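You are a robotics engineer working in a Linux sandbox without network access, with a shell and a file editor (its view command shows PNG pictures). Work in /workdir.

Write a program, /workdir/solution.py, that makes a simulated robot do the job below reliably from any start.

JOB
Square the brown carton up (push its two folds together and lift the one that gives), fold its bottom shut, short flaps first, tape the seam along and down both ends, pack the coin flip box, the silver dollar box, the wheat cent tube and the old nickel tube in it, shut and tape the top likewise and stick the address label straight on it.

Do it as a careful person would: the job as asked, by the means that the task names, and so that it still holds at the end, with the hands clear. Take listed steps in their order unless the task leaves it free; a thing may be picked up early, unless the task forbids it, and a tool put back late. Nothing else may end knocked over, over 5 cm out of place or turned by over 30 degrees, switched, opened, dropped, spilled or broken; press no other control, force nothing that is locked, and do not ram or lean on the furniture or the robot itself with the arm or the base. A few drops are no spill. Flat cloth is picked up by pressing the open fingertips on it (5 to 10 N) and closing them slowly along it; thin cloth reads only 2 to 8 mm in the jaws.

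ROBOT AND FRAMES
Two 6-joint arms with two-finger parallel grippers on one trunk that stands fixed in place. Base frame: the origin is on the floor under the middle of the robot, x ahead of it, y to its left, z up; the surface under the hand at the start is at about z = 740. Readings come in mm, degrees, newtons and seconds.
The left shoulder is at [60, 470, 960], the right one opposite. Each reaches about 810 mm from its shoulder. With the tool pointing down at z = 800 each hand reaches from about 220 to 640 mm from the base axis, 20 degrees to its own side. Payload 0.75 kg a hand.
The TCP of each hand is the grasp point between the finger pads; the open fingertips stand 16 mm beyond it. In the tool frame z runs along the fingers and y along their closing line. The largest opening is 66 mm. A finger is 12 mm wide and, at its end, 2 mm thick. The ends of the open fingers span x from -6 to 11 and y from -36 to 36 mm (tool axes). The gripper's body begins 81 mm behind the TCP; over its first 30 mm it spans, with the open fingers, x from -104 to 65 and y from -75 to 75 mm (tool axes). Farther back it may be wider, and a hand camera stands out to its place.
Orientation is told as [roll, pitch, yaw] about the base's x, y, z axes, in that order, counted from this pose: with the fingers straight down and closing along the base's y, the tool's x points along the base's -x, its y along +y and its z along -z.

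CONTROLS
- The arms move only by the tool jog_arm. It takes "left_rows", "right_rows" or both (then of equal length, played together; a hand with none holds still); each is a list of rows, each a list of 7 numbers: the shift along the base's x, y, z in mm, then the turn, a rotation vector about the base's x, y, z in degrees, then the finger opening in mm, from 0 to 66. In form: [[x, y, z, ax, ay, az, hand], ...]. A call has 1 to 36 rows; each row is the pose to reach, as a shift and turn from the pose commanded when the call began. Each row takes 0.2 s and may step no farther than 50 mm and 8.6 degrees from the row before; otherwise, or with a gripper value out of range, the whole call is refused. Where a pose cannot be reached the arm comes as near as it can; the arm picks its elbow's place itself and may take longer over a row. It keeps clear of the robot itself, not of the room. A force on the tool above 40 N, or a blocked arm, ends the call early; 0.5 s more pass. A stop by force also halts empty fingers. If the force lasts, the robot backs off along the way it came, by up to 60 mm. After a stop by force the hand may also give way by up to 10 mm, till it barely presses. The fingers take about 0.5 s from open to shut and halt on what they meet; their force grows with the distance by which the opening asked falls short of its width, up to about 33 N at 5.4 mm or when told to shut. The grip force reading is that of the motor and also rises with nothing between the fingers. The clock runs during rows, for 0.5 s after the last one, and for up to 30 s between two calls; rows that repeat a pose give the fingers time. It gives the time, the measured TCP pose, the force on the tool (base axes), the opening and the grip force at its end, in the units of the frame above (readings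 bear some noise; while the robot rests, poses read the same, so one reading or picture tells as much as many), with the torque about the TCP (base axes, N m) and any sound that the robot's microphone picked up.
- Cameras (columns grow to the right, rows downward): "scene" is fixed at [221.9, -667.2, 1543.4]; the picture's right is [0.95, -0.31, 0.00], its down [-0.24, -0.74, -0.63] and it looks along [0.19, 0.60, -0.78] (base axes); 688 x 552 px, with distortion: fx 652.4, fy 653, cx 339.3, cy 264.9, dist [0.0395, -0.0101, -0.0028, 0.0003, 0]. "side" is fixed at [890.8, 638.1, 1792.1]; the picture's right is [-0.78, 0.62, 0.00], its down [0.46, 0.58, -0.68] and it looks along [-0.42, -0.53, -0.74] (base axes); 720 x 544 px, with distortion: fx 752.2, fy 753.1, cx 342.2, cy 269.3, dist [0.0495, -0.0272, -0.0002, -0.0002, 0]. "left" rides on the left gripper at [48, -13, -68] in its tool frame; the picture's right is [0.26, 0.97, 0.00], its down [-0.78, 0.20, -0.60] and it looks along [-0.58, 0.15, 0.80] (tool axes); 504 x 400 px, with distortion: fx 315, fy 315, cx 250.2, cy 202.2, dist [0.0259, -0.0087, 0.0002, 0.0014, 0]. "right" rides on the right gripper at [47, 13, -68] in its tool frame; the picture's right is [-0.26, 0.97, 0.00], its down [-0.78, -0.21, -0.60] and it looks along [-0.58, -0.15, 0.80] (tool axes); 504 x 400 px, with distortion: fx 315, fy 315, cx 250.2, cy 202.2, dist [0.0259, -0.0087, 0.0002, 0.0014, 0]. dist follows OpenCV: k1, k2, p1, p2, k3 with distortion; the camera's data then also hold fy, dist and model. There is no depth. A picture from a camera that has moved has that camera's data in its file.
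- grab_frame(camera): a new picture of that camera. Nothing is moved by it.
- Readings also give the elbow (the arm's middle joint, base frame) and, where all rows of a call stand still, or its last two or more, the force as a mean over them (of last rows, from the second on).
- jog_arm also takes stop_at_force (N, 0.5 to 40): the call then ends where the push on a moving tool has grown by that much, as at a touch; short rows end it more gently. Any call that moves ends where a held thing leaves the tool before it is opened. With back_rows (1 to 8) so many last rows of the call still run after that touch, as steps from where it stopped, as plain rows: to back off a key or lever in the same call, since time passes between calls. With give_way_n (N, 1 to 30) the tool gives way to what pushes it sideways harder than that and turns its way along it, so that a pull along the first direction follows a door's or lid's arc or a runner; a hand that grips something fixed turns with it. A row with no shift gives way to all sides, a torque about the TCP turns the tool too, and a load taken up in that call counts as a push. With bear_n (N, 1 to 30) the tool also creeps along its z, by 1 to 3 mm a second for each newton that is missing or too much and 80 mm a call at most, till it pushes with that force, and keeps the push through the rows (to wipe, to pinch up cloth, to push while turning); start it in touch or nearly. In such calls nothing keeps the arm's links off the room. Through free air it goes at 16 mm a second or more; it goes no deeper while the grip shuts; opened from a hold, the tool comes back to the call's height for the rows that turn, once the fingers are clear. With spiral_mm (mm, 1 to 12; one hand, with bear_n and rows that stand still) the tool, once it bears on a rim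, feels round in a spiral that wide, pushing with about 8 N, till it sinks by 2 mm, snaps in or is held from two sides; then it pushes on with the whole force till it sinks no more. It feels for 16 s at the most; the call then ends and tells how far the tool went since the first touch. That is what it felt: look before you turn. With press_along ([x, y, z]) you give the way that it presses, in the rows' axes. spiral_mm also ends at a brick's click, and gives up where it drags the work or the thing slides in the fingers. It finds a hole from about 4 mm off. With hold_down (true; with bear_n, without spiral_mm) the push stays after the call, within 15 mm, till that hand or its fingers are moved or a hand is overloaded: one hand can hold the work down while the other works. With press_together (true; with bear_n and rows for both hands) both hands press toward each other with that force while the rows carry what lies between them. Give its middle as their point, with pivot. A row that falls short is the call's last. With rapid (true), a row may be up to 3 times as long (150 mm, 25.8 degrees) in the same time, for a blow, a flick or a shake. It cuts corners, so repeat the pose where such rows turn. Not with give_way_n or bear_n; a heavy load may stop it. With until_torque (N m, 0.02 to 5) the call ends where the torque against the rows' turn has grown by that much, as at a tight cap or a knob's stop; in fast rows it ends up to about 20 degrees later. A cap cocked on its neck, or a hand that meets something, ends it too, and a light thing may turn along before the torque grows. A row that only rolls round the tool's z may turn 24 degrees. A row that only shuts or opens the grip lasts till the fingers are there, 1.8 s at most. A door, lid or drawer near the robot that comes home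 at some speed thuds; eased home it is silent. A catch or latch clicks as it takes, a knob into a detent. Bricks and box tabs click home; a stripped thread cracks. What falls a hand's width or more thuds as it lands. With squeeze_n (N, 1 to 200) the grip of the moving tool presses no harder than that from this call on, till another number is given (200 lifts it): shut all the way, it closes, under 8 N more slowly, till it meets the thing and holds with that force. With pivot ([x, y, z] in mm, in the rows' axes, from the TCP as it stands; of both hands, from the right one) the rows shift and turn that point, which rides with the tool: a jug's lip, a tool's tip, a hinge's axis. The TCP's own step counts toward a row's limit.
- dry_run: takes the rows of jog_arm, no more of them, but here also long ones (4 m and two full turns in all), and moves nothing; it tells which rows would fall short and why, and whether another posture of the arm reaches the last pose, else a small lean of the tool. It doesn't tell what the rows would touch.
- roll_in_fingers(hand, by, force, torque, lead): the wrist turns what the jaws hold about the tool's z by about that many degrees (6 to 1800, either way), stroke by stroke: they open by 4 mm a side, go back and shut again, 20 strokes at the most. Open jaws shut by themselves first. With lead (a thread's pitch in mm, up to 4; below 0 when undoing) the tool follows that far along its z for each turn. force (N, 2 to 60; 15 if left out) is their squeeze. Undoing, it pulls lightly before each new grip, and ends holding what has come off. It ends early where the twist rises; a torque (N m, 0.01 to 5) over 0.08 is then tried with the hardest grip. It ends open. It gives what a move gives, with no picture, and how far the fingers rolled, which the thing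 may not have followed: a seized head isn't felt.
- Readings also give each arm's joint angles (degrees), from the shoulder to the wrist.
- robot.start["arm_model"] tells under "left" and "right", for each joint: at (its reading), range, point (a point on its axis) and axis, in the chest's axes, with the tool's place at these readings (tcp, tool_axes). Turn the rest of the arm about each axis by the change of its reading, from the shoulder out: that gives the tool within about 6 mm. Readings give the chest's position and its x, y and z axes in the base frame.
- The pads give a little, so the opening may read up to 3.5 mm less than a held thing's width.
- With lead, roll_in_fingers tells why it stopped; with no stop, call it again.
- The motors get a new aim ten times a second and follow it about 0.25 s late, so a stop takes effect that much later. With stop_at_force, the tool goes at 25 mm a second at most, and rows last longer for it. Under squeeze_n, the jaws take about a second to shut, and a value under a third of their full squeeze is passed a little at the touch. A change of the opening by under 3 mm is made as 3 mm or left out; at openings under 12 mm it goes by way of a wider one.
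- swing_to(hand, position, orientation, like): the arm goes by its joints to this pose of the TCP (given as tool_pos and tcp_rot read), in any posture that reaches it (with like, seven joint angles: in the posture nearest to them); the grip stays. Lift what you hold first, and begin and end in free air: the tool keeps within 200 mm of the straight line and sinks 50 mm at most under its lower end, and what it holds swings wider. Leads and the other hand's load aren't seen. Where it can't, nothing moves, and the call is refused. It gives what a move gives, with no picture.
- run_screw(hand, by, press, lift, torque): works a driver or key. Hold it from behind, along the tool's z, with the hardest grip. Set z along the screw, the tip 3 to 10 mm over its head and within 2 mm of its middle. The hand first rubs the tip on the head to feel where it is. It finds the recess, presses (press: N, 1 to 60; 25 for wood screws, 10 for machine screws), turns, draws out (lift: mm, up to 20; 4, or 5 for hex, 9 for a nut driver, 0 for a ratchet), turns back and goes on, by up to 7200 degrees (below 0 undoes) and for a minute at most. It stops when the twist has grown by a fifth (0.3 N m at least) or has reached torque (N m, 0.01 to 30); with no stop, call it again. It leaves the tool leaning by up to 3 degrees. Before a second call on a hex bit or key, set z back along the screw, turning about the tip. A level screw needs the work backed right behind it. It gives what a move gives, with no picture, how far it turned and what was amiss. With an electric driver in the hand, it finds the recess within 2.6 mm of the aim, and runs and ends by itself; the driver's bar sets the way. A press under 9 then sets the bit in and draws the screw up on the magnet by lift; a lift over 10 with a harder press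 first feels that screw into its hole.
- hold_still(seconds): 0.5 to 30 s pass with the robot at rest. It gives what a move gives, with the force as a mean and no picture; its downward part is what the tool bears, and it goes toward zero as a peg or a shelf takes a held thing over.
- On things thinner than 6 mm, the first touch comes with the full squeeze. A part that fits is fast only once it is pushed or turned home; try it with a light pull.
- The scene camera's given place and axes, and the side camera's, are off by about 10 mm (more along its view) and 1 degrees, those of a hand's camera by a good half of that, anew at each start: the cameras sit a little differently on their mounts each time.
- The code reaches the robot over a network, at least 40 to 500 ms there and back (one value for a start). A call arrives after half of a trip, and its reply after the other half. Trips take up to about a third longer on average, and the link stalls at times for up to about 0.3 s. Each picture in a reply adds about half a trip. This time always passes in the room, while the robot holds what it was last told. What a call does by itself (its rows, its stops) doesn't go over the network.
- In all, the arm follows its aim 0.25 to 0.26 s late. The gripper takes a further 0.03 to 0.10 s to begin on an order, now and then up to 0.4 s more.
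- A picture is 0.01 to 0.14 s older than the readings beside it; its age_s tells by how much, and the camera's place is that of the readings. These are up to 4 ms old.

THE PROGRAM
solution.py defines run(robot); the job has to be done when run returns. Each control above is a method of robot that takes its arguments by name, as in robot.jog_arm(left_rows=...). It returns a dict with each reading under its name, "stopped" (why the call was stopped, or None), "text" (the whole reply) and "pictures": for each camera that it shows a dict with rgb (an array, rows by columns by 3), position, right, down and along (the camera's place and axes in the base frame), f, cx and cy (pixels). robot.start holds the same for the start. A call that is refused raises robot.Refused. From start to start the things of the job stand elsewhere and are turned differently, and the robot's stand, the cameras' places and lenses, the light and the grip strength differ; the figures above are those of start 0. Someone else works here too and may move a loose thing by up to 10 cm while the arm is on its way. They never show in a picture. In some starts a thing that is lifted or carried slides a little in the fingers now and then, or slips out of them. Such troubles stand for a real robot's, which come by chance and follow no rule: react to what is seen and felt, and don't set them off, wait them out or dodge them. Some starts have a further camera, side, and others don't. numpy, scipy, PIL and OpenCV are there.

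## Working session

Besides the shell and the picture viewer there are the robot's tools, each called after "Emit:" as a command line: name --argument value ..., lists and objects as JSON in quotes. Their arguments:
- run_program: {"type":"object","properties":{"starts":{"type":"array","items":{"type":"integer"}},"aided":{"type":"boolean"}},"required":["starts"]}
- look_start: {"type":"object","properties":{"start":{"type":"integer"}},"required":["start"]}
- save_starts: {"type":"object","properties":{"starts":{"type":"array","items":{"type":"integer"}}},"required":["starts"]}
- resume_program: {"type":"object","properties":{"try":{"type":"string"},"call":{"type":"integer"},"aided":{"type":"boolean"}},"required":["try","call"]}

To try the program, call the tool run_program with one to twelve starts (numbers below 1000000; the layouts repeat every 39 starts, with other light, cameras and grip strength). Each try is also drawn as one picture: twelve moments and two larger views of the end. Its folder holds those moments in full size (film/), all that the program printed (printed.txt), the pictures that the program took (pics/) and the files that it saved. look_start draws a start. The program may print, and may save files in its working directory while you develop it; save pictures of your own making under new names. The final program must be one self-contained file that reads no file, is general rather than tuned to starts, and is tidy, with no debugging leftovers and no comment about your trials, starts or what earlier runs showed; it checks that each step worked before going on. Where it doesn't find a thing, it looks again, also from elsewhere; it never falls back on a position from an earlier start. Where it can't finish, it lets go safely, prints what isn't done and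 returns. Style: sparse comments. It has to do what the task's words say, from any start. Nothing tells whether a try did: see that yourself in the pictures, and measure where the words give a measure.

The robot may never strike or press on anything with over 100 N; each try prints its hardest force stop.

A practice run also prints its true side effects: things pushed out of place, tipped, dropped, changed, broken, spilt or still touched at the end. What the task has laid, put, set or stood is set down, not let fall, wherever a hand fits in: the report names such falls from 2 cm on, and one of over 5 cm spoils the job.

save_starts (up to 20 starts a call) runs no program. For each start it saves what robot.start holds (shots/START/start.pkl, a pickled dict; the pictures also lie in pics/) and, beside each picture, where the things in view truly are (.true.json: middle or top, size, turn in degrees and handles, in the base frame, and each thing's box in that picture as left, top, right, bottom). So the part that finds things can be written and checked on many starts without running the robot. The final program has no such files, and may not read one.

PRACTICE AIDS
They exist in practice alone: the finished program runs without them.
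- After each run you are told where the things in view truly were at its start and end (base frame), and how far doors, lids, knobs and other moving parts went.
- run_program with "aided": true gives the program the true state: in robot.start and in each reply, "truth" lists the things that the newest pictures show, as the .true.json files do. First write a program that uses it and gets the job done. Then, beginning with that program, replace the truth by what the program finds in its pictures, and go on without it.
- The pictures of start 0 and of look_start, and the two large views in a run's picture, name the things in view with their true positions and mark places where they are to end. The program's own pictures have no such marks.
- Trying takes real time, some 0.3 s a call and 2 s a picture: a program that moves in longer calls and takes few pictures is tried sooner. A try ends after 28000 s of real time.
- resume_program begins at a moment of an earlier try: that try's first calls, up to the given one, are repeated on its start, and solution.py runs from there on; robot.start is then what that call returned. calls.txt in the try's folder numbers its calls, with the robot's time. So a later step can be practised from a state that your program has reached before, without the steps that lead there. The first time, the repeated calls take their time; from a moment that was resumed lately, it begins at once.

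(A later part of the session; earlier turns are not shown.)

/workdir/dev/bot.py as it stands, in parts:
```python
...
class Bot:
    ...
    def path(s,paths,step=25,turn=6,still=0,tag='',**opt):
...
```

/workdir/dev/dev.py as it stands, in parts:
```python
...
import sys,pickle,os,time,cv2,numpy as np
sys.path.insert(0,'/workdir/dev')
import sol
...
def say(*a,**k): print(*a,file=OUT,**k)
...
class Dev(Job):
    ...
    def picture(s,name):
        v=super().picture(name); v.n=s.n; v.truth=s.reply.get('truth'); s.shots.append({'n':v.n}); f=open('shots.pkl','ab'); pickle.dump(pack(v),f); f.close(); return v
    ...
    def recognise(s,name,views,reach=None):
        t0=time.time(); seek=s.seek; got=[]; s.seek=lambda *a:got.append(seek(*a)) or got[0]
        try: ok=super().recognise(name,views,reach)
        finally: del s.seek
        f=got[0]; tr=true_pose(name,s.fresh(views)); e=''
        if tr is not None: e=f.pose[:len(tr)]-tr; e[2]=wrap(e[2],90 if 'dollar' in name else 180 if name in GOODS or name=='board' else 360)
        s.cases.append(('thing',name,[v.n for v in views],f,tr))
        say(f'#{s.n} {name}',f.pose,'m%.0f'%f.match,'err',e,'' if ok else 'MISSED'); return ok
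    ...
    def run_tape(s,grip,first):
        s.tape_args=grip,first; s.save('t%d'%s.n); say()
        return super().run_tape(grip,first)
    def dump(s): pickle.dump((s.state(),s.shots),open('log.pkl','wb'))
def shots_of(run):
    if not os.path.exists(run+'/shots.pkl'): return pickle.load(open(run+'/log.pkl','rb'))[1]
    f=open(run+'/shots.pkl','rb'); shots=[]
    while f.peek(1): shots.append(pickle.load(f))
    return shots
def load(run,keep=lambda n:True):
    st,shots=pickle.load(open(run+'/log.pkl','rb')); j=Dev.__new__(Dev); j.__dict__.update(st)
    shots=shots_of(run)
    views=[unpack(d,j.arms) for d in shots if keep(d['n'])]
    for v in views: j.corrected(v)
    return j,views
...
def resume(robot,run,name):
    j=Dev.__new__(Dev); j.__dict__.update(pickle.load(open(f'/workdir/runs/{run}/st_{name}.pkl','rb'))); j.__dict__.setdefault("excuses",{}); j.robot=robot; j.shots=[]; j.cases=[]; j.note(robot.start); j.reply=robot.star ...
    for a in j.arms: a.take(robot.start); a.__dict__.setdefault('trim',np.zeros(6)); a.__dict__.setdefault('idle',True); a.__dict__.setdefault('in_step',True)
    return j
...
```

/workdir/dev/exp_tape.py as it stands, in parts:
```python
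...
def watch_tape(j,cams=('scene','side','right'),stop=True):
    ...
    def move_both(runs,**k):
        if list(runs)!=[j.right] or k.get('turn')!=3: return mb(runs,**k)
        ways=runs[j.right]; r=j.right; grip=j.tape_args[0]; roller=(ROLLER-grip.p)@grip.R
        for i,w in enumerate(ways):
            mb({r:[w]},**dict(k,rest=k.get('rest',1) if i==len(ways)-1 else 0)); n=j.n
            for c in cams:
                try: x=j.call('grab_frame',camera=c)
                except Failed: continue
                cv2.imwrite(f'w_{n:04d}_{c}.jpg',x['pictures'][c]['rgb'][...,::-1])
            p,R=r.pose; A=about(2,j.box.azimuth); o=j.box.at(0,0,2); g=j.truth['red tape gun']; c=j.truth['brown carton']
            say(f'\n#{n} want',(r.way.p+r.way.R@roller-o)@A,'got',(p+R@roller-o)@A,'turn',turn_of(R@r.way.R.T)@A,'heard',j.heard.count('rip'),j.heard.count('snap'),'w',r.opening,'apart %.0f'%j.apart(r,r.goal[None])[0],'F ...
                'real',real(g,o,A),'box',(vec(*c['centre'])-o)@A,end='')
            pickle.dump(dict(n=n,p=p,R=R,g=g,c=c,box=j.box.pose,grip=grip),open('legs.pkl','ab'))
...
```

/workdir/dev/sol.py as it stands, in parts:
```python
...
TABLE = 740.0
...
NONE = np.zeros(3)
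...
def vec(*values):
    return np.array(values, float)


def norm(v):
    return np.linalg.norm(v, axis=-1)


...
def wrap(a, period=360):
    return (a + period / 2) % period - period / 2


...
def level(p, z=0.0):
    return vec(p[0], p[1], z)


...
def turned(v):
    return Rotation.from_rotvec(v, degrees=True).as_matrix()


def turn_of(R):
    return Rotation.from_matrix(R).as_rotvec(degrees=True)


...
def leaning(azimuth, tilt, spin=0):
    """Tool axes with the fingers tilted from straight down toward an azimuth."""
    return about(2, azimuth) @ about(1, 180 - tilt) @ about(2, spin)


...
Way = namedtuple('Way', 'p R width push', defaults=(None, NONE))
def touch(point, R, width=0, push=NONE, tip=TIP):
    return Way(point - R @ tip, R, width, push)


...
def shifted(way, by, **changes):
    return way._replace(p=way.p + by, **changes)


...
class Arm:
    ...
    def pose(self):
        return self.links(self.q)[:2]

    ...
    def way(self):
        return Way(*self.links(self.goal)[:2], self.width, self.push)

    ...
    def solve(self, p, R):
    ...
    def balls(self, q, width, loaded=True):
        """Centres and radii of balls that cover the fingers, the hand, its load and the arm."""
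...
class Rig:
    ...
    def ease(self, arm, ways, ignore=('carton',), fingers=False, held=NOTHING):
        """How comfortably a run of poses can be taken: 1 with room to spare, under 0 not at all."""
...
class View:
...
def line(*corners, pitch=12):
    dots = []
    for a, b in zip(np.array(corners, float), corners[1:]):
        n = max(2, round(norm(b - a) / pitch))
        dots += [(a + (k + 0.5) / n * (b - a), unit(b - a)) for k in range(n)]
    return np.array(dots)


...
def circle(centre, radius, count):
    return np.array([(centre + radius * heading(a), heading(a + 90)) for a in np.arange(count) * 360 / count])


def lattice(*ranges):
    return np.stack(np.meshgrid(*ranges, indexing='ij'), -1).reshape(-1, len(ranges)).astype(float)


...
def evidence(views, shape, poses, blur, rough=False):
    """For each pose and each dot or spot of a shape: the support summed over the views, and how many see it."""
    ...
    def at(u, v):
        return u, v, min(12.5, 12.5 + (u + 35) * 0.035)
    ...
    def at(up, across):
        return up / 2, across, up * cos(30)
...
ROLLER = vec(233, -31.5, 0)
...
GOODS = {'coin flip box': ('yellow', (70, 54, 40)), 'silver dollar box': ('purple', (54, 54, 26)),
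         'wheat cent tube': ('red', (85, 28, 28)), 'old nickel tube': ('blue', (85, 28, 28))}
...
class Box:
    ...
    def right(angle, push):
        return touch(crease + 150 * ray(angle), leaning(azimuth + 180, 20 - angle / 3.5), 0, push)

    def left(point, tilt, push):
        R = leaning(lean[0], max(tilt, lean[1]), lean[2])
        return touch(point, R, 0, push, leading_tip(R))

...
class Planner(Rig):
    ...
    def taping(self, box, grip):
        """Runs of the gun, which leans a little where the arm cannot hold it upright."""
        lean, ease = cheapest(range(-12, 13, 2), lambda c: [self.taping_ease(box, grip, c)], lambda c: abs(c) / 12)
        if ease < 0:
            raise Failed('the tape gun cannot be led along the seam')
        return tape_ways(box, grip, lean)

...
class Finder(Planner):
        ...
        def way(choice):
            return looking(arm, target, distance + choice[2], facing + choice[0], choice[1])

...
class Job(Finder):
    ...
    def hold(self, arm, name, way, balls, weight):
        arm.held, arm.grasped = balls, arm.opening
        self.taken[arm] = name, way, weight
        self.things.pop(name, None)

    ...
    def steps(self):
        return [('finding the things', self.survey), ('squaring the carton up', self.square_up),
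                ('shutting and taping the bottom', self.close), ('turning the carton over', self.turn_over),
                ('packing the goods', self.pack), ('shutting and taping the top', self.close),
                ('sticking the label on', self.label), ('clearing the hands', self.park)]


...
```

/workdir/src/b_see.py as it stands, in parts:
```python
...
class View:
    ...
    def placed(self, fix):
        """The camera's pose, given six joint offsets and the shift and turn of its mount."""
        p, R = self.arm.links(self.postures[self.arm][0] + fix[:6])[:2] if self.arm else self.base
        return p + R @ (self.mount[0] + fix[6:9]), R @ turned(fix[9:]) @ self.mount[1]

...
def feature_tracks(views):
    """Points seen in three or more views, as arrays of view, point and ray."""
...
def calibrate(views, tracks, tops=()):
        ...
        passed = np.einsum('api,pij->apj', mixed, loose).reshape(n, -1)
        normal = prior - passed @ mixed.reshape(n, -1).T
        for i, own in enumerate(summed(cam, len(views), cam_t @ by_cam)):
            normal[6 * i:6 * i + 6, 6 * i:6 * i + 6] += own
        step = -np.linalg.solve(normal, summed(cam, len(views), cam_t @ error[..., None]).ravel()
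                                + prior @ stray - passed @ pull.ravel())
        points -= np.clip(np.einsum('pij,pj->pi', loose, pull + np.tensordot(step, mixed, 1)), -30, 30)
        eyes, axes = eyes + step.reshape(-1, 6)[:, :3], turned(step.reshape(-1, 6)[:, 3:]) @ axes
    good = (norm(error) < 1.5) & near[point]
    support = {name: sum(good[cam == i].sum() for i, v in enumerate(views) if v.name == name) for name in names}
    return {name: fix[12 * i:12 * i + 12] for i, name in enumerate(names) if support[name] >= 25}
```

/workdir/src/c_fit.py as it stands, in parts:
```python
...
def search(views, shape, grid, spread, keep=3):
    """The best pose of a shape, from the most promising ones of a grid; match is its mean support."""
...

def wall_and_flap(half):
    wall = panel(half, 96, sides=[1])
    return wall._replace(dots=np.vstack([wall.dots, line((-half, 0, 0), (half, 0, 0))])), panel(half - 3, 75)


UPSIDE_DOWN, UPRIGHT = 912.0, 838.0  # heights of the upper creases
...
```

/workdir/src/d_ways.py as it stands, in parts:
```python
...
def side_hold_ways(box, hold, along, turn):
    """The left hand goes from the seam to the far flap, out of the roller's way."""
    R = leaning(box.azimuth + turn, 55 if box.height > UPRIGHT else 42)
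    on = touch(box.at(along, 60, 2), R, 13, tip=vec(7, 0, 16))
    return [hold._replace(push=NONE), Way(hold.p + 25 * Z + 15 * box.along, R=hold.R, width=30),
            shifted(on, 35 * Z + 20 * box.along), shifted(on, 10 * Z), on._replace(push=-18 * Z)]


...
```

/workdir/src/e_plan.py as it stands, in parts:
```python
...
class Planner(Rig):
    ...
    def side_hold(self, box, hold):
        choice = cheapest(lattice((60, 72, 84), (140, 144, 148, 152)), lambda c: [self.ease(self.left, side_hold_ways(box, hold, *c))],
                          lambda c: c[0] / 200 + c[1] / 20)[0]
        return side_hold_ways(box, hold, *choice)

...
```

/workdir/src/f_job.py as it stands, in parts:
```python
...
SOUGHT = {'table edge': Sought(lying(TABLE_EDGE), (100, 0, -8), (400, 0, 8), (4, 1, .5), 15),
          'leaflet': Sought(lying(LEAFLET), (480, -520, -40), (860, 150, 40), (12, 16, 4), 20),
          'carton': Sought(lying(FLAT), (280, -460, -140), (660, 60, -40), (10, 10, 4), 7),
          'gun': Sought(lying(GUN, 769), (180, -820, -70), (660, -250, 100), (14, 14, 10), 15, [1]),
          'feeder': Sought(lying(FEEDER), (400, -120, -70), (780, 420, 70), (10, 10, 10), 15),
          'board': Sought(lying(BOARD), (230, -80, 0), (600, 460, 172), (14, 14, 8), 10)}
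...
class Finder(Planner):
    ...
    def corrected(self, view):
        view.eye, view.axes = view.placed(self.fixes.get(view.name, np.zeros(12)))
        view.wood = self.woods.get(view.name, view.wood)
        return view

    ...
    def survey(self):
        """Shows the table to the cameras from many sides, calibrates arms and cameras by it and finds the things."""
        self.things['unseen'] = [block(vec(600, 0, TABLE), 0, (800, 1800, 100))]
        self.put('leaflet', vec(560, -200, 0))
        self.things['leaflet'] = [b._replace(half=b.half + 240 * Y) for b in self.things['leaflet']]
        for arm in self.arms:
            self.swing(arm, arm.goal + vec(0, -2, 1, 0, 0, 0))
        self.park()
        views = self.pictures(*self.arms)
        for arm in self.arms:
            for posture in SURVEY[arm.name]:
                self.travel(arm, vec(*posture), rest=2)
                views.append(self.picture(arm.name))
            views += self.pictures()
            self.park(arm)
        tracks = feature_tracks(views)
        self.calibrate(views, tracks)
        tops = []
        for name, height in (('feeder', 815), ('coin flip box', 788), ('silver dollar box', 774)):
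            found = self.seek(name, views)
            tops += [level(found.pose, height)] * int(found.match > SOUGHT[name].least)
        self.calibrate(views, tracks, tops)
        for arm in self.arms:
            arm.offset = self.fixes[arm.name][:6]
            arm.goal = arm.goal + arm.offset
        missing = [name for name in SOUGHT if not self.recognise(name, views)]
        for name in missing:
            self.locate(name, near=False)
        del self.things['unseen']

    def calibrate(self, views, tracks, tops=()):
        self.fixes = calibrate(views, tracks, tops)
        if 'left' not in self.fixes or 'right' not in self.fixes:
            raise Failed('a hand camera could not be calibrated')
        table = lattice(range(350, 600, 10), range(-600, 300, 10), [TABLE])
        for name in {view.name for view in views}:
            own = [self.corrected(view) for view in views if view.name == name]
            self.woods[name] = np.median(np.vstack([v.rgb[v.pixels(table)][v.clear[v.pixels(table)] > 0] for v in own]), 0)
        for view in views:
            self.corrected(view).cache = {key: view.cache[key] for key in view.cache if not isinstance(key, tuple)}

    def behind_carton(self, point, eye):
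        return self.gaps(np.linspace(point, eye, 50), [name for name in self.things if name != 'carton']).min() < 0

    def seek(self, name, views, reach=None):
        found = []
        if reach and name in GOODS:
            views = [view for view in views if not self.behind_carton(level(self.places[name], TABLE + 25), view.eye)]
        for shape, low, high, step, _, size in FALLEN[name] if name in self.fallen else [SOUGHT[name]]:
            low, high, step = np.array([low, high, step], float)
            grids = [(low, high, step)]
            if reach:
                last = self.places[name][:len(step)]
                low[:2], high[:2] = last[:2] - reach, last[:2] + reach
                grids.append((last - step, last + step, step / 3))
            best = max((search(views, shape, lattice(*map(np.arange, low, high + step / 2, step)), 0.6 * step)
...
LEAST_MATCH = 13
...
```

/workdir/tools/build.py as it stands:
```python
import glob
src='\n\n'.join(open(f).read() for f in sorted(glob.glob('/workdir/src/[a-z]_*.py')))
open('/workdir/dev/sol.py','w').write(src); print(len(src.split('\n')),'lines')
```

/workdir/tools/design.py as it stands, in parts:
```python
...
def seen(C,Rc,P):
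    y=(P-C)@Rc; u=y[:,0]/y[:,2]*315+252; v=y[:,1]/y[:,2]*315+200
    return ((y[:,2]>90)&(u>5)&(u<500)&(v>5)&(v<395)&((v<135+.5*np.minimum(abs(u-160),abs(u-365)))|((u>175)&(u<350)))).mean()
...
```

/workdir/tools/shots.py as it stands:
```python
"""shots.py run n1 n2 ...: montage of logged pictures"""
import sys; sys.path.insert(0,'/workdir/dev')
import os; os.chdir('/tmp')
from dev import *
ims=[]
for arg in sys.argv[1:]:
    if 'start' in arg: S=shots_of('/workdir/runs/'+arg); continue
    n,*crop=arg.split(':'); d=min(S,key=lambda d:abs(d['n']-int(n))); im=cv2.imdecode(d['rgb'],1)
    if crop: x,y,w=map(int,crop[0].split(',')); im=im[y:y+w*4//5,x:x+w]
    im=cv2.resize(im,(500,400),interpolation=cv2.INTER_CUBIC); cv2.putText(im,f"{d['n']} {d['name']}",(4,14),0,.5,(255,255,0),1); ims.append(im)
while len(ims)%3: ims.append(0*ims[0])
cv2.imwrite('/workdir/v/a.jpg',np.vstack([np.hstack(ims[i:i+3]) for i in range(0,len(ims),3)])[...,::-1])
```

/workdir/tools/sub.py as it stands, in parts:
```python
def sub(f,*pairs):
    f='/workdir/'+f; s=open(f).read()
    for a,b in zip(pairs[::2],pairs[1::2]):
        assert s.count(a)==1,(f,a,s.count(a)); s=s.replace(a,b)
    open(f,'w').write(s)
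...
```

View /workdir/v/a.jpg

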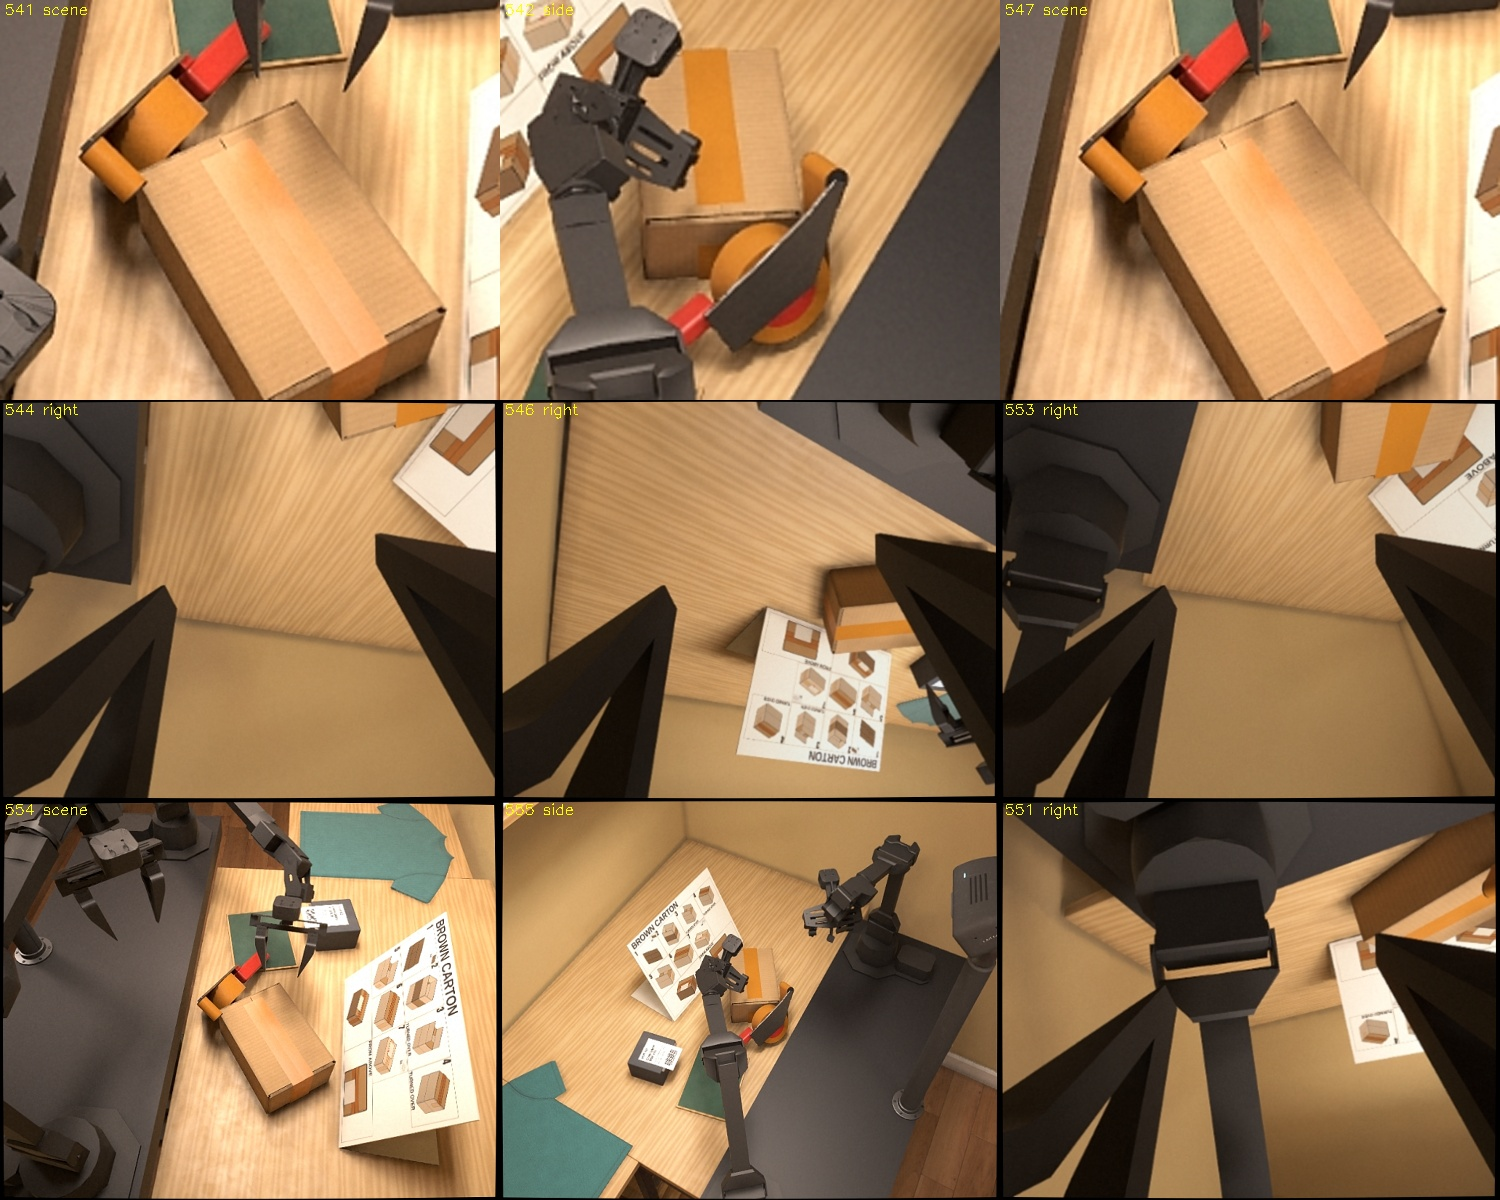

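```bash
cd /workdir && cat tools/res.sh && python3 tools/build.py && cat > solution.py <<'E'
import sys; sys.path.insert(0,'/workdir/dev')
from dev import *
def run(robot):
    j=resume(robot,'118_start181','t523')
    play=j.play
    def split(steps,rest=0,**o):
        if j.right in steps and len(steps[j.right])>50 and j.n>=528:
            run=steps[j.right]; play({j.right:run[:24]},0)
            for i in range(24,min(len(run),48),3):
                play({j.right:run[i:i+3]},0)
                say(i,'L',vec(*j.last['left_contact_force']),'R',vec(*j.last['right_contact_force']),j.right.opening,j.left.pose[0]-j.left.way.p,j.right.pose[0]-j.right.way.p,j.heard[-12:])
                for c in ('left','side','scene'): j.picture(c)
            raise KeyError
        play(steps,rest,**o)
        say(j.n,'L',vec(*j.last['left_contact_force']),'R',vec(*j.last['right_contact_force']))
    j.play=split
    try: j.run_tape(*j.tape_args)
    except Exception as e: say('END',repr(e)); [j.picture(c) for c in ('left','side','scene')]
    j.dump()
E
```

```text
# res.sh run state first last [python]
cd /workdir; python3 tools/build.py
cat > solution.py <<X
import sys; sys.path.insert(0,'/workdir/dev')
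from dev import *
def run(robot):
    j=resume(robot,'$1','$2'); ${5:-pass}; j.go($3,$4)
X
2469 lines
```

Emit:
resume_program --try "118_start181" --call 523 --aided true

```text
start 181: the program ran to its end; ended at 1128 s after 19 calls; force stops 1, the hardest at 40 N; side effects: swap carton back top is still touched; picture: runs/119_start181/film.png
truly, at the start (base frame, mm): brown carton middle [395.0, -117.0, 742.0], turned -105.0 degrees; coin flip box middle [393.0, 109.0, 768.0], turned -77.0 degrees; brown carton inside top [354.0, -106.0, 818.0], turned -105.0 degrees; silver dollar box middle [303.0, 89.0, 761.0], turned -77.0 degrees; wheat cent tube middle [318.0, 240.0, 762.0], turned -77.0 degrees; old nickel tube middle [332.0, 182.0, 762.0], turned -77.0 degrees; address label middle [501.0, 195.0, 815.0], turned -80.0 degrees; brown carton left bottom flap middle [324.0, -62.0, 748.0], turned to 0.0 degrees (shut 90.0, open 0.0); brown carton front bottom flap middle [312.0, -95.0, 742.0], turned to 0.0 degrees (shut 90.0, open 0.0); goods board middle [336.0, 160.0, 744.0], turned -77.0 degrees; brown carton left wall middle [404.0, -83.0, 748.0], turned to 2.0 degrees (shut 90.0, open 0.0); brown carton back bottom flap middle [274.0, -240.0, 751.0], turned to 0.0 degrees (shut 90.0, open 0.0); brown carton back wall middle [358.0, -262.0, 751.0], turned to 178.0 degrees (shut 90.0, open 0.0); brown carton right bottom flap middle [269.0, -275.0, 744.0], turned to -0.0 degrees (shut 90.0, open 0.0); brown carton left top flap middle [484.0, -104.0, 748.0], turned to 0.0 degrees (shut 90.0, open 0.0); brown carton right wall middle [349.0, -296.0, 744.0], turned to 2.0 degrees (shut 90.0, open 0.0)
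truly, at the end (base frame, mm): brown carton middle [321.0, -228.0, 790.0], turned 122.0 degrees; address label middle [501.0, 195.0, 815.0], turned -80.0 degrees; brown carton right top flap middle [347.0, -124.0, 831.0], turned to 93.9 degrees (shut 90.0, open 0.0); brown carton back top flap middle [418.0, -165.0, 838.0], turned to 90.6 degrees (shut 90.0, open 0.0); brown carton back wall middle [451.0, -145.0, 790.0], turned to 90.4 degrees (shut 90.0, open 0.0); brown carton right wall middle [326.0, -92.0, 790.0], turned to 89.6 degrees (shut 90.0, open 0.0); brown carton front top flap middle [353.0, -207.0, 838.0], turned to 90.5 degrees (shut 90.0, open 0.0); brown carton left top flap middle [425.0, -249.0, 832.0], turned to 93.5 degrees (shut 90.0, open 0.0); red tape gun middle [228.0, -8.0, 789.0], turned -75.0 degrees; brown carton left wall middle [446.0, -281.0, 790.0], turned to 89.6 degrees (shut 90.0, open 0.0); carton leaflet middle [640.0, -176.0, 873.0], turned -95.0 degrees; goods board middle [336.0, 161.0, 744.0], turned -78.0 degrees; label feeder middle [527.0, 200.0, 777.0], turned -80.0 degrees
truly, parts that move: brown carton left bottom flap turns from 90 (shut) to 0 (open) degrees: 0 at the start, -1.4 to 155.6 on the way, 89.9 at the end; brown carton front bottom flap turns from 90 (shut) to 0 (open) degrees: 0 at the start, -0.8 to 90.3 on the way, 90.2 at the end; brown carton left wall turns from 90 (shut) to 0 (open) degrees: 2 at the start, 2 to 135 on the way, 89.6 at the end; brown carton back bottom flap turns from 90 (shut) to 0 (open) degrees: 0 at the start, -2.2 to 90.4 on the way, 90.2 at the end; brown carton back wall turns from 90 (shut) to 0 (open) degrees: 178 at the start, 45 to 178 on the way, 90.4 at the end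; brown carton right bottom flap turns from 90 (shut) to 0 (open) degrees: -0 at the start, -1.9 to 154.5 on the way, 89.7 at the end; brown carton left top flap turns from 90 (shut) to 0 (open) degrees: 0 at the start, -1.5 to 139.7 on the way, 93.5 at the end; brown carton right wall turns from 90 (shut) to 0 (open) degrees: 2 at the start, 2 to 135 on the way, 89.6 at the end
```

```bash
cd /workdir; cat runs/119_start181/out.txt | cut -c1-260; python3 - <<'E'
import sys; sys.path.insert(0,'/workdir/dev')
import os; os.chdir('/tmp')
from dev import *
print([(d['n'],d['name']) for d in shots_of('/workdir/runs/119_start181')])
E
```

```text
SAVED t523 call 523 t 1089.9 
524 L [-2.4  8.1 26.6] R [ 0.2 -0.4 -2.4]
#525 Fl30 525 L [-3.9  9.5 27.8] R [ 7.9 -9.1 -6.3]
  heard 1 0 [-3.1  1.1 -2.9] 526 L [-1.1  7.  25.9] R [ 0.7 -0.5  4.2]
  heard 3 0 [ 3.1 -2.4  2.7] #527 Fl29 527 L [-1.7  7.4 28. ] R [3.  1.2 1.5]
  heard 7 0 [1.8 0.6 0.5] #528 Fl33 528 L [-10.9  16.5  26.4] R [2.2 1.1 0.8]
#529 Fl31 #530 Fl32 24 L [-6.9 14.7 27.3] R [ -4.6 -20.    8.5] 21.8 [0.7 3.5 2.2] [ 20.5 -23.9   4.9] ip, rip, rip
#534 Fl36 27 L [-7.9 18.9 29.8] R [ -4.3 -23.4   9.1] 21.8 [3.4 5.2 2.5] [ 29.9 -31.4   5.9] ip, rip, rip
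#538 STOP stopped in row 3 (left hand): the force on the tool passed its limit at 40 N (the readings are from after the stop); the commanded pose is now the mea
539 L [-5.5  8.9 18.3] R [ 1.1  4.5 -0.8]
END Slipped('the load has slipped out of the fingers')
[(531, 'left'), (532, 'side'), (533, 'scene'), (535, 'left'), (536, 'side'), (537, 'scene'), (540, 'left'), (541, 'side'), (542, 'scene')]
```

```bash
cd /workdir && python3 tools/shots.py 119_start181 531 532:220,100,300 533:130,40,420 535 536:220,100,300 537:130,40,420
```

```text
(no output)
```

View /workdir/v/a.jpg

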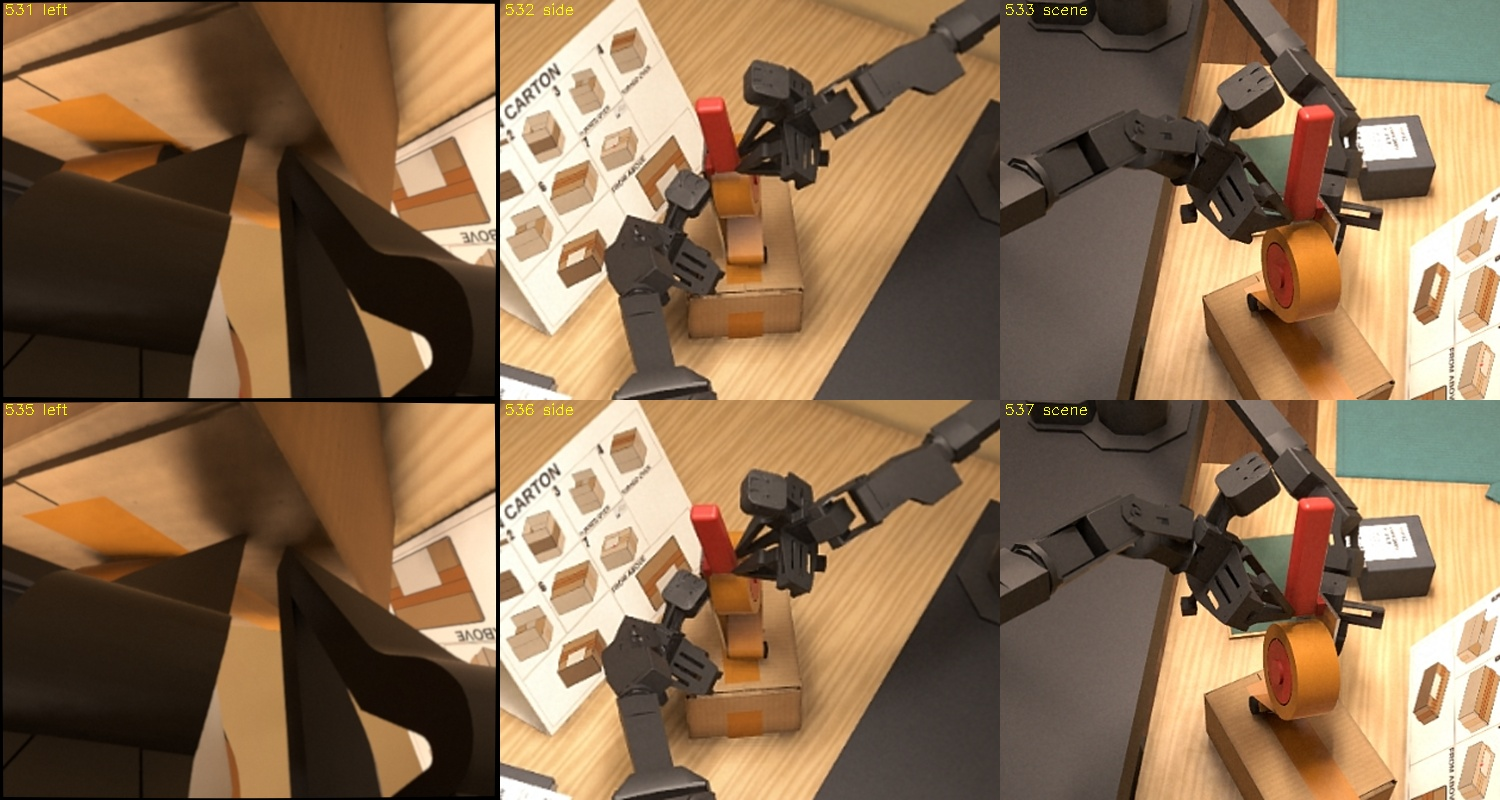

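```bash
cd /workdir && cat > /tmp/t6.py <<'E'
import sys,glob; sys.path.insert(0,'/workdir/dev')
import os; os.chdir('/tmp')
from dev import *
def shw(box, hold, along, turn, tilt, spin):
    R = leaning(box.azimuth + turn, tilt, spin)
    on = touch(box.at(along, 60, 2), R, 13, tip=vec(7, 0, 16))
    return [hold._replace(push=NONE), Way(hold.p + 25 * Z + 15 * box.along, R=hold.R, width=30),
            shifted(on, 35 * Z + 20 * box.along), shifted(on, 10 * Z), on._replace(push=-18 * Z)]
pts=np.vstack([lattice(range(-55,74,10),(-10,10),(-14,14)),circle(vec(128,24,25),55,24)[:,0],circle(vec(128,24,-25),55,24)[:,0],circle(ROLLER+25*Z,13,8)[:,0],circle(ROLLER-25*Z,13,8)[:,0],
   line(*[(x,-y,-28) for x,y in ((52, 12), (51, -40), (152, -42), (231, 26), (224, 36), (52, 12))])[:,0]])
res={}
files=sorted(glob.glob('/workdir/runs/11[18]_start*/st_t*.pkl'))
opts=[(a,t,ti,s) for a in (60,72) for t in (130,140,150) for ti in (42,48,54,60) for s in (-40,-20,0,20,40)]
for f in files:
    j=Dev.__new__(Dev); j.__dict__.update(pickle.load(open(f,'rb')))
    grip=j.tape_args[0]; box=j.box
    runs=j.taping(box,grip); W=runs[3][2:]+runs[4]+runs[5]+runs[6]+runs[7][:3]
    W2=[]
    for a,b in zip(W,W[1:]):
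        for k in np.arange(0,1,.34): W2.append(Way(a.p+k*(b.p-a.p),turned(k*turn_of(b.R@a.R.T))@a.R))
    P=np.vstack([w.p+(pts-grip.p)@(w.R@grip.R.T).T for w in W2])
    C,Rr=j.right.balls(np.array([j.right.solve(w.p,w.R) for w in W2]),22,False)
    for o in opts:
        ways=shw(box,j.left.way,*o); e=j.ease(j.left,ways); q=j.left.solve(*ways[-1][:2])
        if q is None: res.setdefault((box.height,o),[]).append((e,-99,-99,-99)); continue
        cl,rl=j.left.balls(q,13); d=(norm(P[:,None]-cl)-rl).min(0)
        res.setdefault((box.height,o),[]).append((e,d[:10].min(),d[10:].min(),(norm(C[:,:,None]-cl)-rl-Rr[:,None]).min()))
for h in (838.,912.):
    print(h)
    L=[(o,np.array(v)) for (hh,o),v in res.items() if hh==h]
    for o,v in L:
        if o[0]==60 and o[1]==140 and o[3]==0 or v[:,0].min()>0.25 and v[:,2].min()>25: print(o,'ease min %.2f med %.2f'%(v[:,0].min(),np.median(v[:,0])),'fingers %.0f body %.0f hand %.0f'%tuple(v[:,1:].min(0)))
E
python3 /tmp/t6.py
```

```text
838.0
(60, 130, 60, 20) ease min 0.29 med 0.96 fingers 23 body 39 hand 61
(60, 130, 60, 40) ease min 0.37 med 0.88 fingers 24 body 28 hand 45
(60, 140, 42, 0) ease min 0.24 med 1.00 fingers 20 body 6 hand 31
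(60, 140, 48, 0) ease min 0.72 med 1.00 fingers 20 body 12 hand 42
(60, 140, 54, 0) ease min 0.70 med 1.00 fingers 21 body 17 hand 52
(60, 140, 60, -40) ease min 1.00 med 1.00 fingers 24 body 26 hand 58
(60, 140, 60, 0) ease min 0.39 med 0.98 fingers 21 body 23 hand 58
(72, 130, 48, 0) ease min 0.35 med 1.00 fingers 21 body 28 hand 48
(72, 130, 54, -40) ease min 0.45 med 1.00 fingers 23 body 34 hand 61
(72, 130, 54, -20) ease min 0.52 med 1.00 fingers 22 body 32 hand 58
(72, 130, 54, 0) ease min 0.61 med 1.00 fingers 22 body 35 hand 62
(72, 130, 54, 20) ease min 0.68 med 1.00 fingers 23 body 27 hand 47
(72, 130, 60, -40) ease min 0.51 med 1.00 fingers 24 body 41 hand 68
(72, 130, 60, -20) ease min 0.58 med 1.00 fingers 23 body 40 hand 66
(72, 130, 60, 0) ease min 0.61 med 1.00 fingers 23 body 41 hand 70
(72, 130, 60, 20) ease min 0.44 med 0.99 fingers 23 body 39 hand 61
(72, 130, 60, 40) ease min 0.33 med 0.88 fingers 25 body 28 hand 43
(72, 140, 60, -40) ease min 1.00 med 1.00 fingers 24 body 26 hand 54
912.0
(60, 140, 42, 0) ease min -1.00 med 0.61 fingers -99 body -99 hand -99
(60, 140, 48, 0) ease min -1.00 med 0.98 fingers -99 body -99 hand -99
(60, 140, 54, 0) ease min 0.30 med 1.00 fingers 21 body 17 hand 51
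(60, 140, 60, -40) ease min 0.60 med 1.00 fingers 24 body 26 hand 57
(60, 140, 60, 0) ease min 0.70 med 0.98 fingers 21 body 23 hand 56
(72, 140, 60, -40) ease min 0.93 med 1.00 fingers 24 body 26 hand 55
```

```bash
cd /workdir && cp -r src /tmp/src_bak11 && python3 - <<'E'
import sys; sys.path.insert(0,'tools')
from sub import *
sub('src/d_ways.py',"""    R = leaning(box.azimuth + turn, 55 if box.height > UPRIGHT else 42)
""","""    R = leaning(box.azimuth + turn, 55)
""",
'''    """The left hand goes from the seam to the far flap, out of the roller's way."""''',
'''    """The left hand goes from the seam to the far flap; the less it is turned, the more room it leaves the gun."""''')
sub('src/e_plan.py',"lattice((60, 72, 84), (140, 144, 148, 152))","lattice((60, 72, 84), range(128, 153, 4))")
sub('src/b_see.py',"""    good = (norm(error) < 1.5) & near[point]
    support = {name: sum(good[cam == i].sum() for i, v in enumerate(views) if v.name == name) for name in names}
""","""    good = (norm(error) < 1.5) & near[point]
    good &= np.isin(point, point[good & np.array([bool(v.arm) for v in views])[cam]])
    support = {name: sum(good[cam == i].sum() for i, v in enumerate(views) if v.name == name) for name in names}
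    say('  support', support)
""")
sub('src/c_fit.py',"""def wall_and_flap(half):""",'''def displaced(parts, centre):
    """The shape of parts as a camera sees them that is off by a shift and then by a turn about a centre."""
    def shape(pose):
        back = np.swapaxes(turned(pose[:, 3:]), 1, 2)
        return [(part, centre - pose[:, :3] + back @ (p[0] - centre), back @ R) for part, p, R in parts]
    return shape


def wall_and_flap(half):''')
sub('src/f_job.py',"""        tracks = feature_tracks(views)
        self.calibrate(views, tracks)
        tops = []
        for name, height in (('feeder', 815), ('coin flip box', 788), ('silver dollar box', 774)):
            found = self.seek(name, views)
            tops += [level(found.pose, height)] * int(found.match > SOUGHT[name].least)
        self.calibrate(views, tracks, tops)
        for arm in self.arms:
            arm.offset = self.fixes[arm.name][:6]
            arm.goal = arm.goal + arm.offset
        missing = [name for name in SOUGHT if not self.recognise(name, views)]
        for name in missing:
""","""        tracks = feature_tracks(views)
        known, tops = self.calibrate(views, tracks), []
        for name, height in (('feeder', 815), ('coin flip box', 788), ('silver dollar box', 774)):
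            found = self.seek(name, known)
            tops += [level(found.pose, height)] * int(found.match > SOUGHT[name].least)
        known = self.calibrate(views, tracks, tops)
        for arm in self.arms:
            arm.offset = self.fixes[arm.name][:6]
            arm.goal = arm.goal + arm.offset
        missing = [name for name in SOUGHT if not self.recognise(name, known)]
        for view in views:
            if view.name in self.fixed_cameras and view.name not in self.fixes:
                self.align(view, [name for name in SOUGHT if name not in missing])
        for name in missing:
""","""    def calibrate(self, views, tracks, tops=()):
        self.fixes""",'''    def calibrate(self, views, tracks, tops=()):
        """Corrects the views, and tells those of the cameras that could be calibrated."""
        self.fixes''',
"""if not isinstance(key, tuple)}
""",'''if not isinstance(key, tuple)}
        return [view for view in views if view.name in self.fixes]

    def align(self, view, names):
        """Calibrates a fixed camera by things that the others have found, or else does without it."""
        parts = [part for name in names for part in SOUGHT[name].shape(self.places[name][None, :len(SOUGHT[name].step)])]
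        centre, shifts = vec(450, -100, TABLE), range(-45, 46, 5)
        shape = displaced(parts, centre)
        found = search([view], shape, lattice(shifts, shifts, [0], [0], [0], range(-2, 3)), (3, 3, 5, .5, .5, .5))
        found = search([view], shape, found.pose[None], (2, 2, 3, .3, .3, .3), keep=1)
        say('  aligned', view.name, found)
        if found.match < LEAST_MATCH:
            return self.fixed_cameras.remove(view.name)
        eye = centre + turned(found.pose[3:]) @ (view.eye + found.pose[:3] - centre)
        self.fixes[view.name] = np.r_[np.zeros(6), eye - view.eye, found.pose[3:]]
''')
E
python3 tools/build.py; cat > /tmp/t7.py <<'E'
import sys,glob; sys.path.insert(0,'/workdir/dev')
import os; os.chdir('/tmp')
from dev import *
import dev
sol.say=print
for r in sys.argv[1:]:
    j,V=load('/workdir/runs/'+r,lambda n:n<=52)
    st=pickle.load(open('/workdir/runs/'+r+'/st_0.pkl','rb')) if os.path.exists('/workdir/runs/'+r+'/st_0.pkl') else None
    if st: V=[v for v in V if v.n<=st['n']]; j.places=st['places']
    else: V=[v for v in V if v.n<=48]
    print('==',r,len(V))
    for cam in j.fixed_cameras[:]:
        v=[v for v in V if v.name==cam][0]; old=j.fixes.pop(cam); j.corrected(v); t0=time.time()
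        j.align(v,[n for n in SOUGHT if n in j.places])
        P=lattice((300,600),(-500,200),(740,840))
        def proj(f):
            e,a=v.placed(f); y=(P-e)@(a@v.K.T); return y[:,:2]/y[:,2:]
        print(cam,old[6:],j.fixes[cam][6:],'px diff',norm(proj(old)-proj(j.fixes[cam])),'%.0fs'%(time.time()-t0))
E
python3 /tmp/t7.py 118_start200 118_start181 118_start168
```

```text
2496 lines
== 118_start200 25
  aligned scene Found(pose=array([-26.6,  13.7,  13.4,   0.5,   1.3,   0.5]), score=np.float32(34823.0), match=np.float32(37.085197))
scene [-0.  0. -0.  0.  0.  0.] [-7.4 10.5  0.2  0.5  1.3  0.5] px diff [22.2 22.2 17.4 17.4 28.9 28.8 18.7 18.4] 5s
  aligned side Found(pose=array([-3.5,  5. ,  8. ,  0.2,  0.4, -0.4]), score=np.float32(9605.0), match=np.float32(17.353207))
side [-3.   2.5  2.3  0.4  0.1 -0.1] [-2.1  5.7  9.3  0.2  0.4 -0.4] px diff [1.  1.4 1.4 2.  1.5 1.5 1.3 1.6] 5s
== 118_start181 25
  aligned scene Found(pose=array([ 0.5, -6.6, -1. , -0.1,  1.1, -0.6]), score=np.float32(30316.0), match=np.float32(35.12862))
scene [ 5.8 -3.6  2.2 -0.1  0.7 -0.6] [11.7 -4.3  1.4 -0.1  1.1 -0.6] px diff [0.1 0.4 0.2 0.5 0.7 0.5 0.6 0.8] 7s
  aligned side Found(pose=array([  9.9, -11.6,   8.5,  -0.3,   0.3,  -1.2]), score=np.float32(28379.0), match=np.float32(40.95094))
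side [ 9.   4.7  6.4 -0.1 -0.7 -1.1] [35.   6.4  6.6 -0.3  0.3 -1.2] px diff [0.5 0.5 0.7 1.  1.1 1.  1.3 0.7] 6s
== 118_start168 25
  aligned scene Found(pose=array([ 14.7, -11.3,   4.5,   0.1,  -1.1,  -0.4]), score=np.float32(19116.0), match=np.float32(31.260834))
scene [-1.  -7.5  1.2 -0.1 -0.9 -0.5] [ -2.4 -11.1  -2.6   0.1  -1.1  -0.4] px diff [1.6 2.2 0.3 0.6 0.6 1.  0.4 0.4] 6s
  aligned side Found(pose=array([  4.8, -10.2,   1.7,   0.2,  -0.2,  -0.4]), score=np.float32(40367.0), match=np.float32(40.7336))
side [ 1.2 -6.1  8.7 -0.4 -0.3 -0.1] [ -1.2 -15.1   1.7   0.2  -0.2  -0.4] px diff [0.7 1.4 0.9 0.7 1.5 2.7 0.4 0.2] 6s
```

```bash
cd /workdir && ls shots | wc -l; for d in shots/*; do ls $d/pics | grep -q side || echo no side $d; done | head; for d in runs/*_start*; do [ -d $d/pics ] && (ls $d/pics | grep -q "^000_" && (ls $d/pics | grep -q side || echo no side $d)); done | head; cat > /tmp/t8.py <<'E'
import sys,glob; sys.path.insert(0,'/workdir/dev')
import os; os.chdir('/tmp')
from dev import *
for r in sys.argv[1:]:
    p='/workdir/runs/'+r
    st=pickle.load(open(p+'/st_0.pkl','rb')) if os.path.exists(p+'/st_0.pkl') else None
    j,V=load(p,lambda n:n<=(st['n'] if st else 48))
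    if st: j.places=st['places']
    else: j.places['wheat cent tube']=vec(420.7,257.7,1.7,747)
    out=[]
    for name in GOODS:
        S=SOUGHT[name]; low,high,step=np.array([S.low,S.high,S.step],float)
        g=lattice(*map(np.arange,low,high+step/2,step)); n=len(S.shape(g[:1])[0][0].dots[::4])
        E=[evidence(V,S.shape,c,4,True) for c in np.array_split(g,5)]; sup,seen=[np.vstack(e) for e in zip(*E)]
        t=j.places[name]; k=(norm(g[:,:2]-t[:2])<14)&(abs(wrap(g[:,2]-t[2],90 if 'dollar' in name else 180))<21); far=norm(g[:,:2]-t[:2])>30
        o=[]
        for b in (0,12,22):
            sc=sup.sum(1)+b*seen[:,n:].sum(1); o.append('%5d'%(sc[k].max()-sc[far].max()))
        out.append(name[:5]+' '+' '.join(o))
    print(r,' | '.join(out),flush=True)
E
(python3 /tmp/t8.py 118_start200 118_start181 118_start168 113_start153 113_start157 111_start142 113_start149 106_start128 & python3 /tmp/t8.py 118_start176 118_start186 118_start191 118_start196 118_start197 118_start204 113_start152 111_start140; wait)
```

```text
39
118_start200 coin   2502  2354  2234 | silve  1416  1404  1394 | wheat  -824  1000  1429 | old n  1629  1581  1541
118_start176 coin   2683  2671  2661 | silve  2341  2401  2299 | wheat  1674  1769  1799 | old n  4929  4953  4973
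118_start186 coin   5136  5122  5092 | silve  6271  6367  6447 | wheat  2288  2681  2661 | old n  3331  3211  3109
118_start181 coin   6269  6389  6489 | silve  4767  4791  4811 | wheat   936  1102  1142 | old n  2976  2976  2976
118_start168 coin   6797  6713  6643 | silve  6504  6552  6592 | wheat  2352  2580  2770 | old n  2797  2821  2841
118_start191 coin   1278  1218  1168 | silve  4488  4104  3784 | wheat  1500  1764  1984 | old n  3766  3685  3355
113_start153 coin   8874  8910  8940 | silve  6011  6035  6055 | wheat  3707  3618  3488 | old n  4933  5089  5219
118_start196 coin   7905  7905  7905 | silve  6515  6779  6999 | wheat   908  1100  1260 | old n  3422  3710  3950
113_start157 coin   6965  7001  7031 | silve  7674  7758  7803 | wheat   865  1081  1261 | old n  3525  3849  4119
118_start197 coin   6437  6449  6459 | silve  6888  7044  7174 | wheat  2107  2275  2415 | old n  3978  4074  4154
111_start142 coin   7755  7695  7645 | silve  5804  5720  5650 | wheat  3093  3129  3159 | old n  4680  4704  4724
118_start204 coin   9152  9260  9220 | silve  6597  6614  6580 | wheat  2746  2746  2746 | old n  4189  4105  4035
113_start149 coin   6991  6907  6837 | silve  5572  5392  5242 | wheat  2419  2599  2749 | old n  3305  3293  3283
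113_start152 coin   3588  3600  3610 | silve  5496  5340  5210 | wheat  1878  2010  2120 | old n  2806  3046  2932
106_start128 coin   5786  5678  5588 | silve  5264  5252  5242 | wheat  3401  3526  3516 | old n  3786  3869  3889
111_start140 coin   7106  7046  6996 | silve  6190  6214  6227 | wheat  2182  2086  2006 | old n  4248  4128  4028
```

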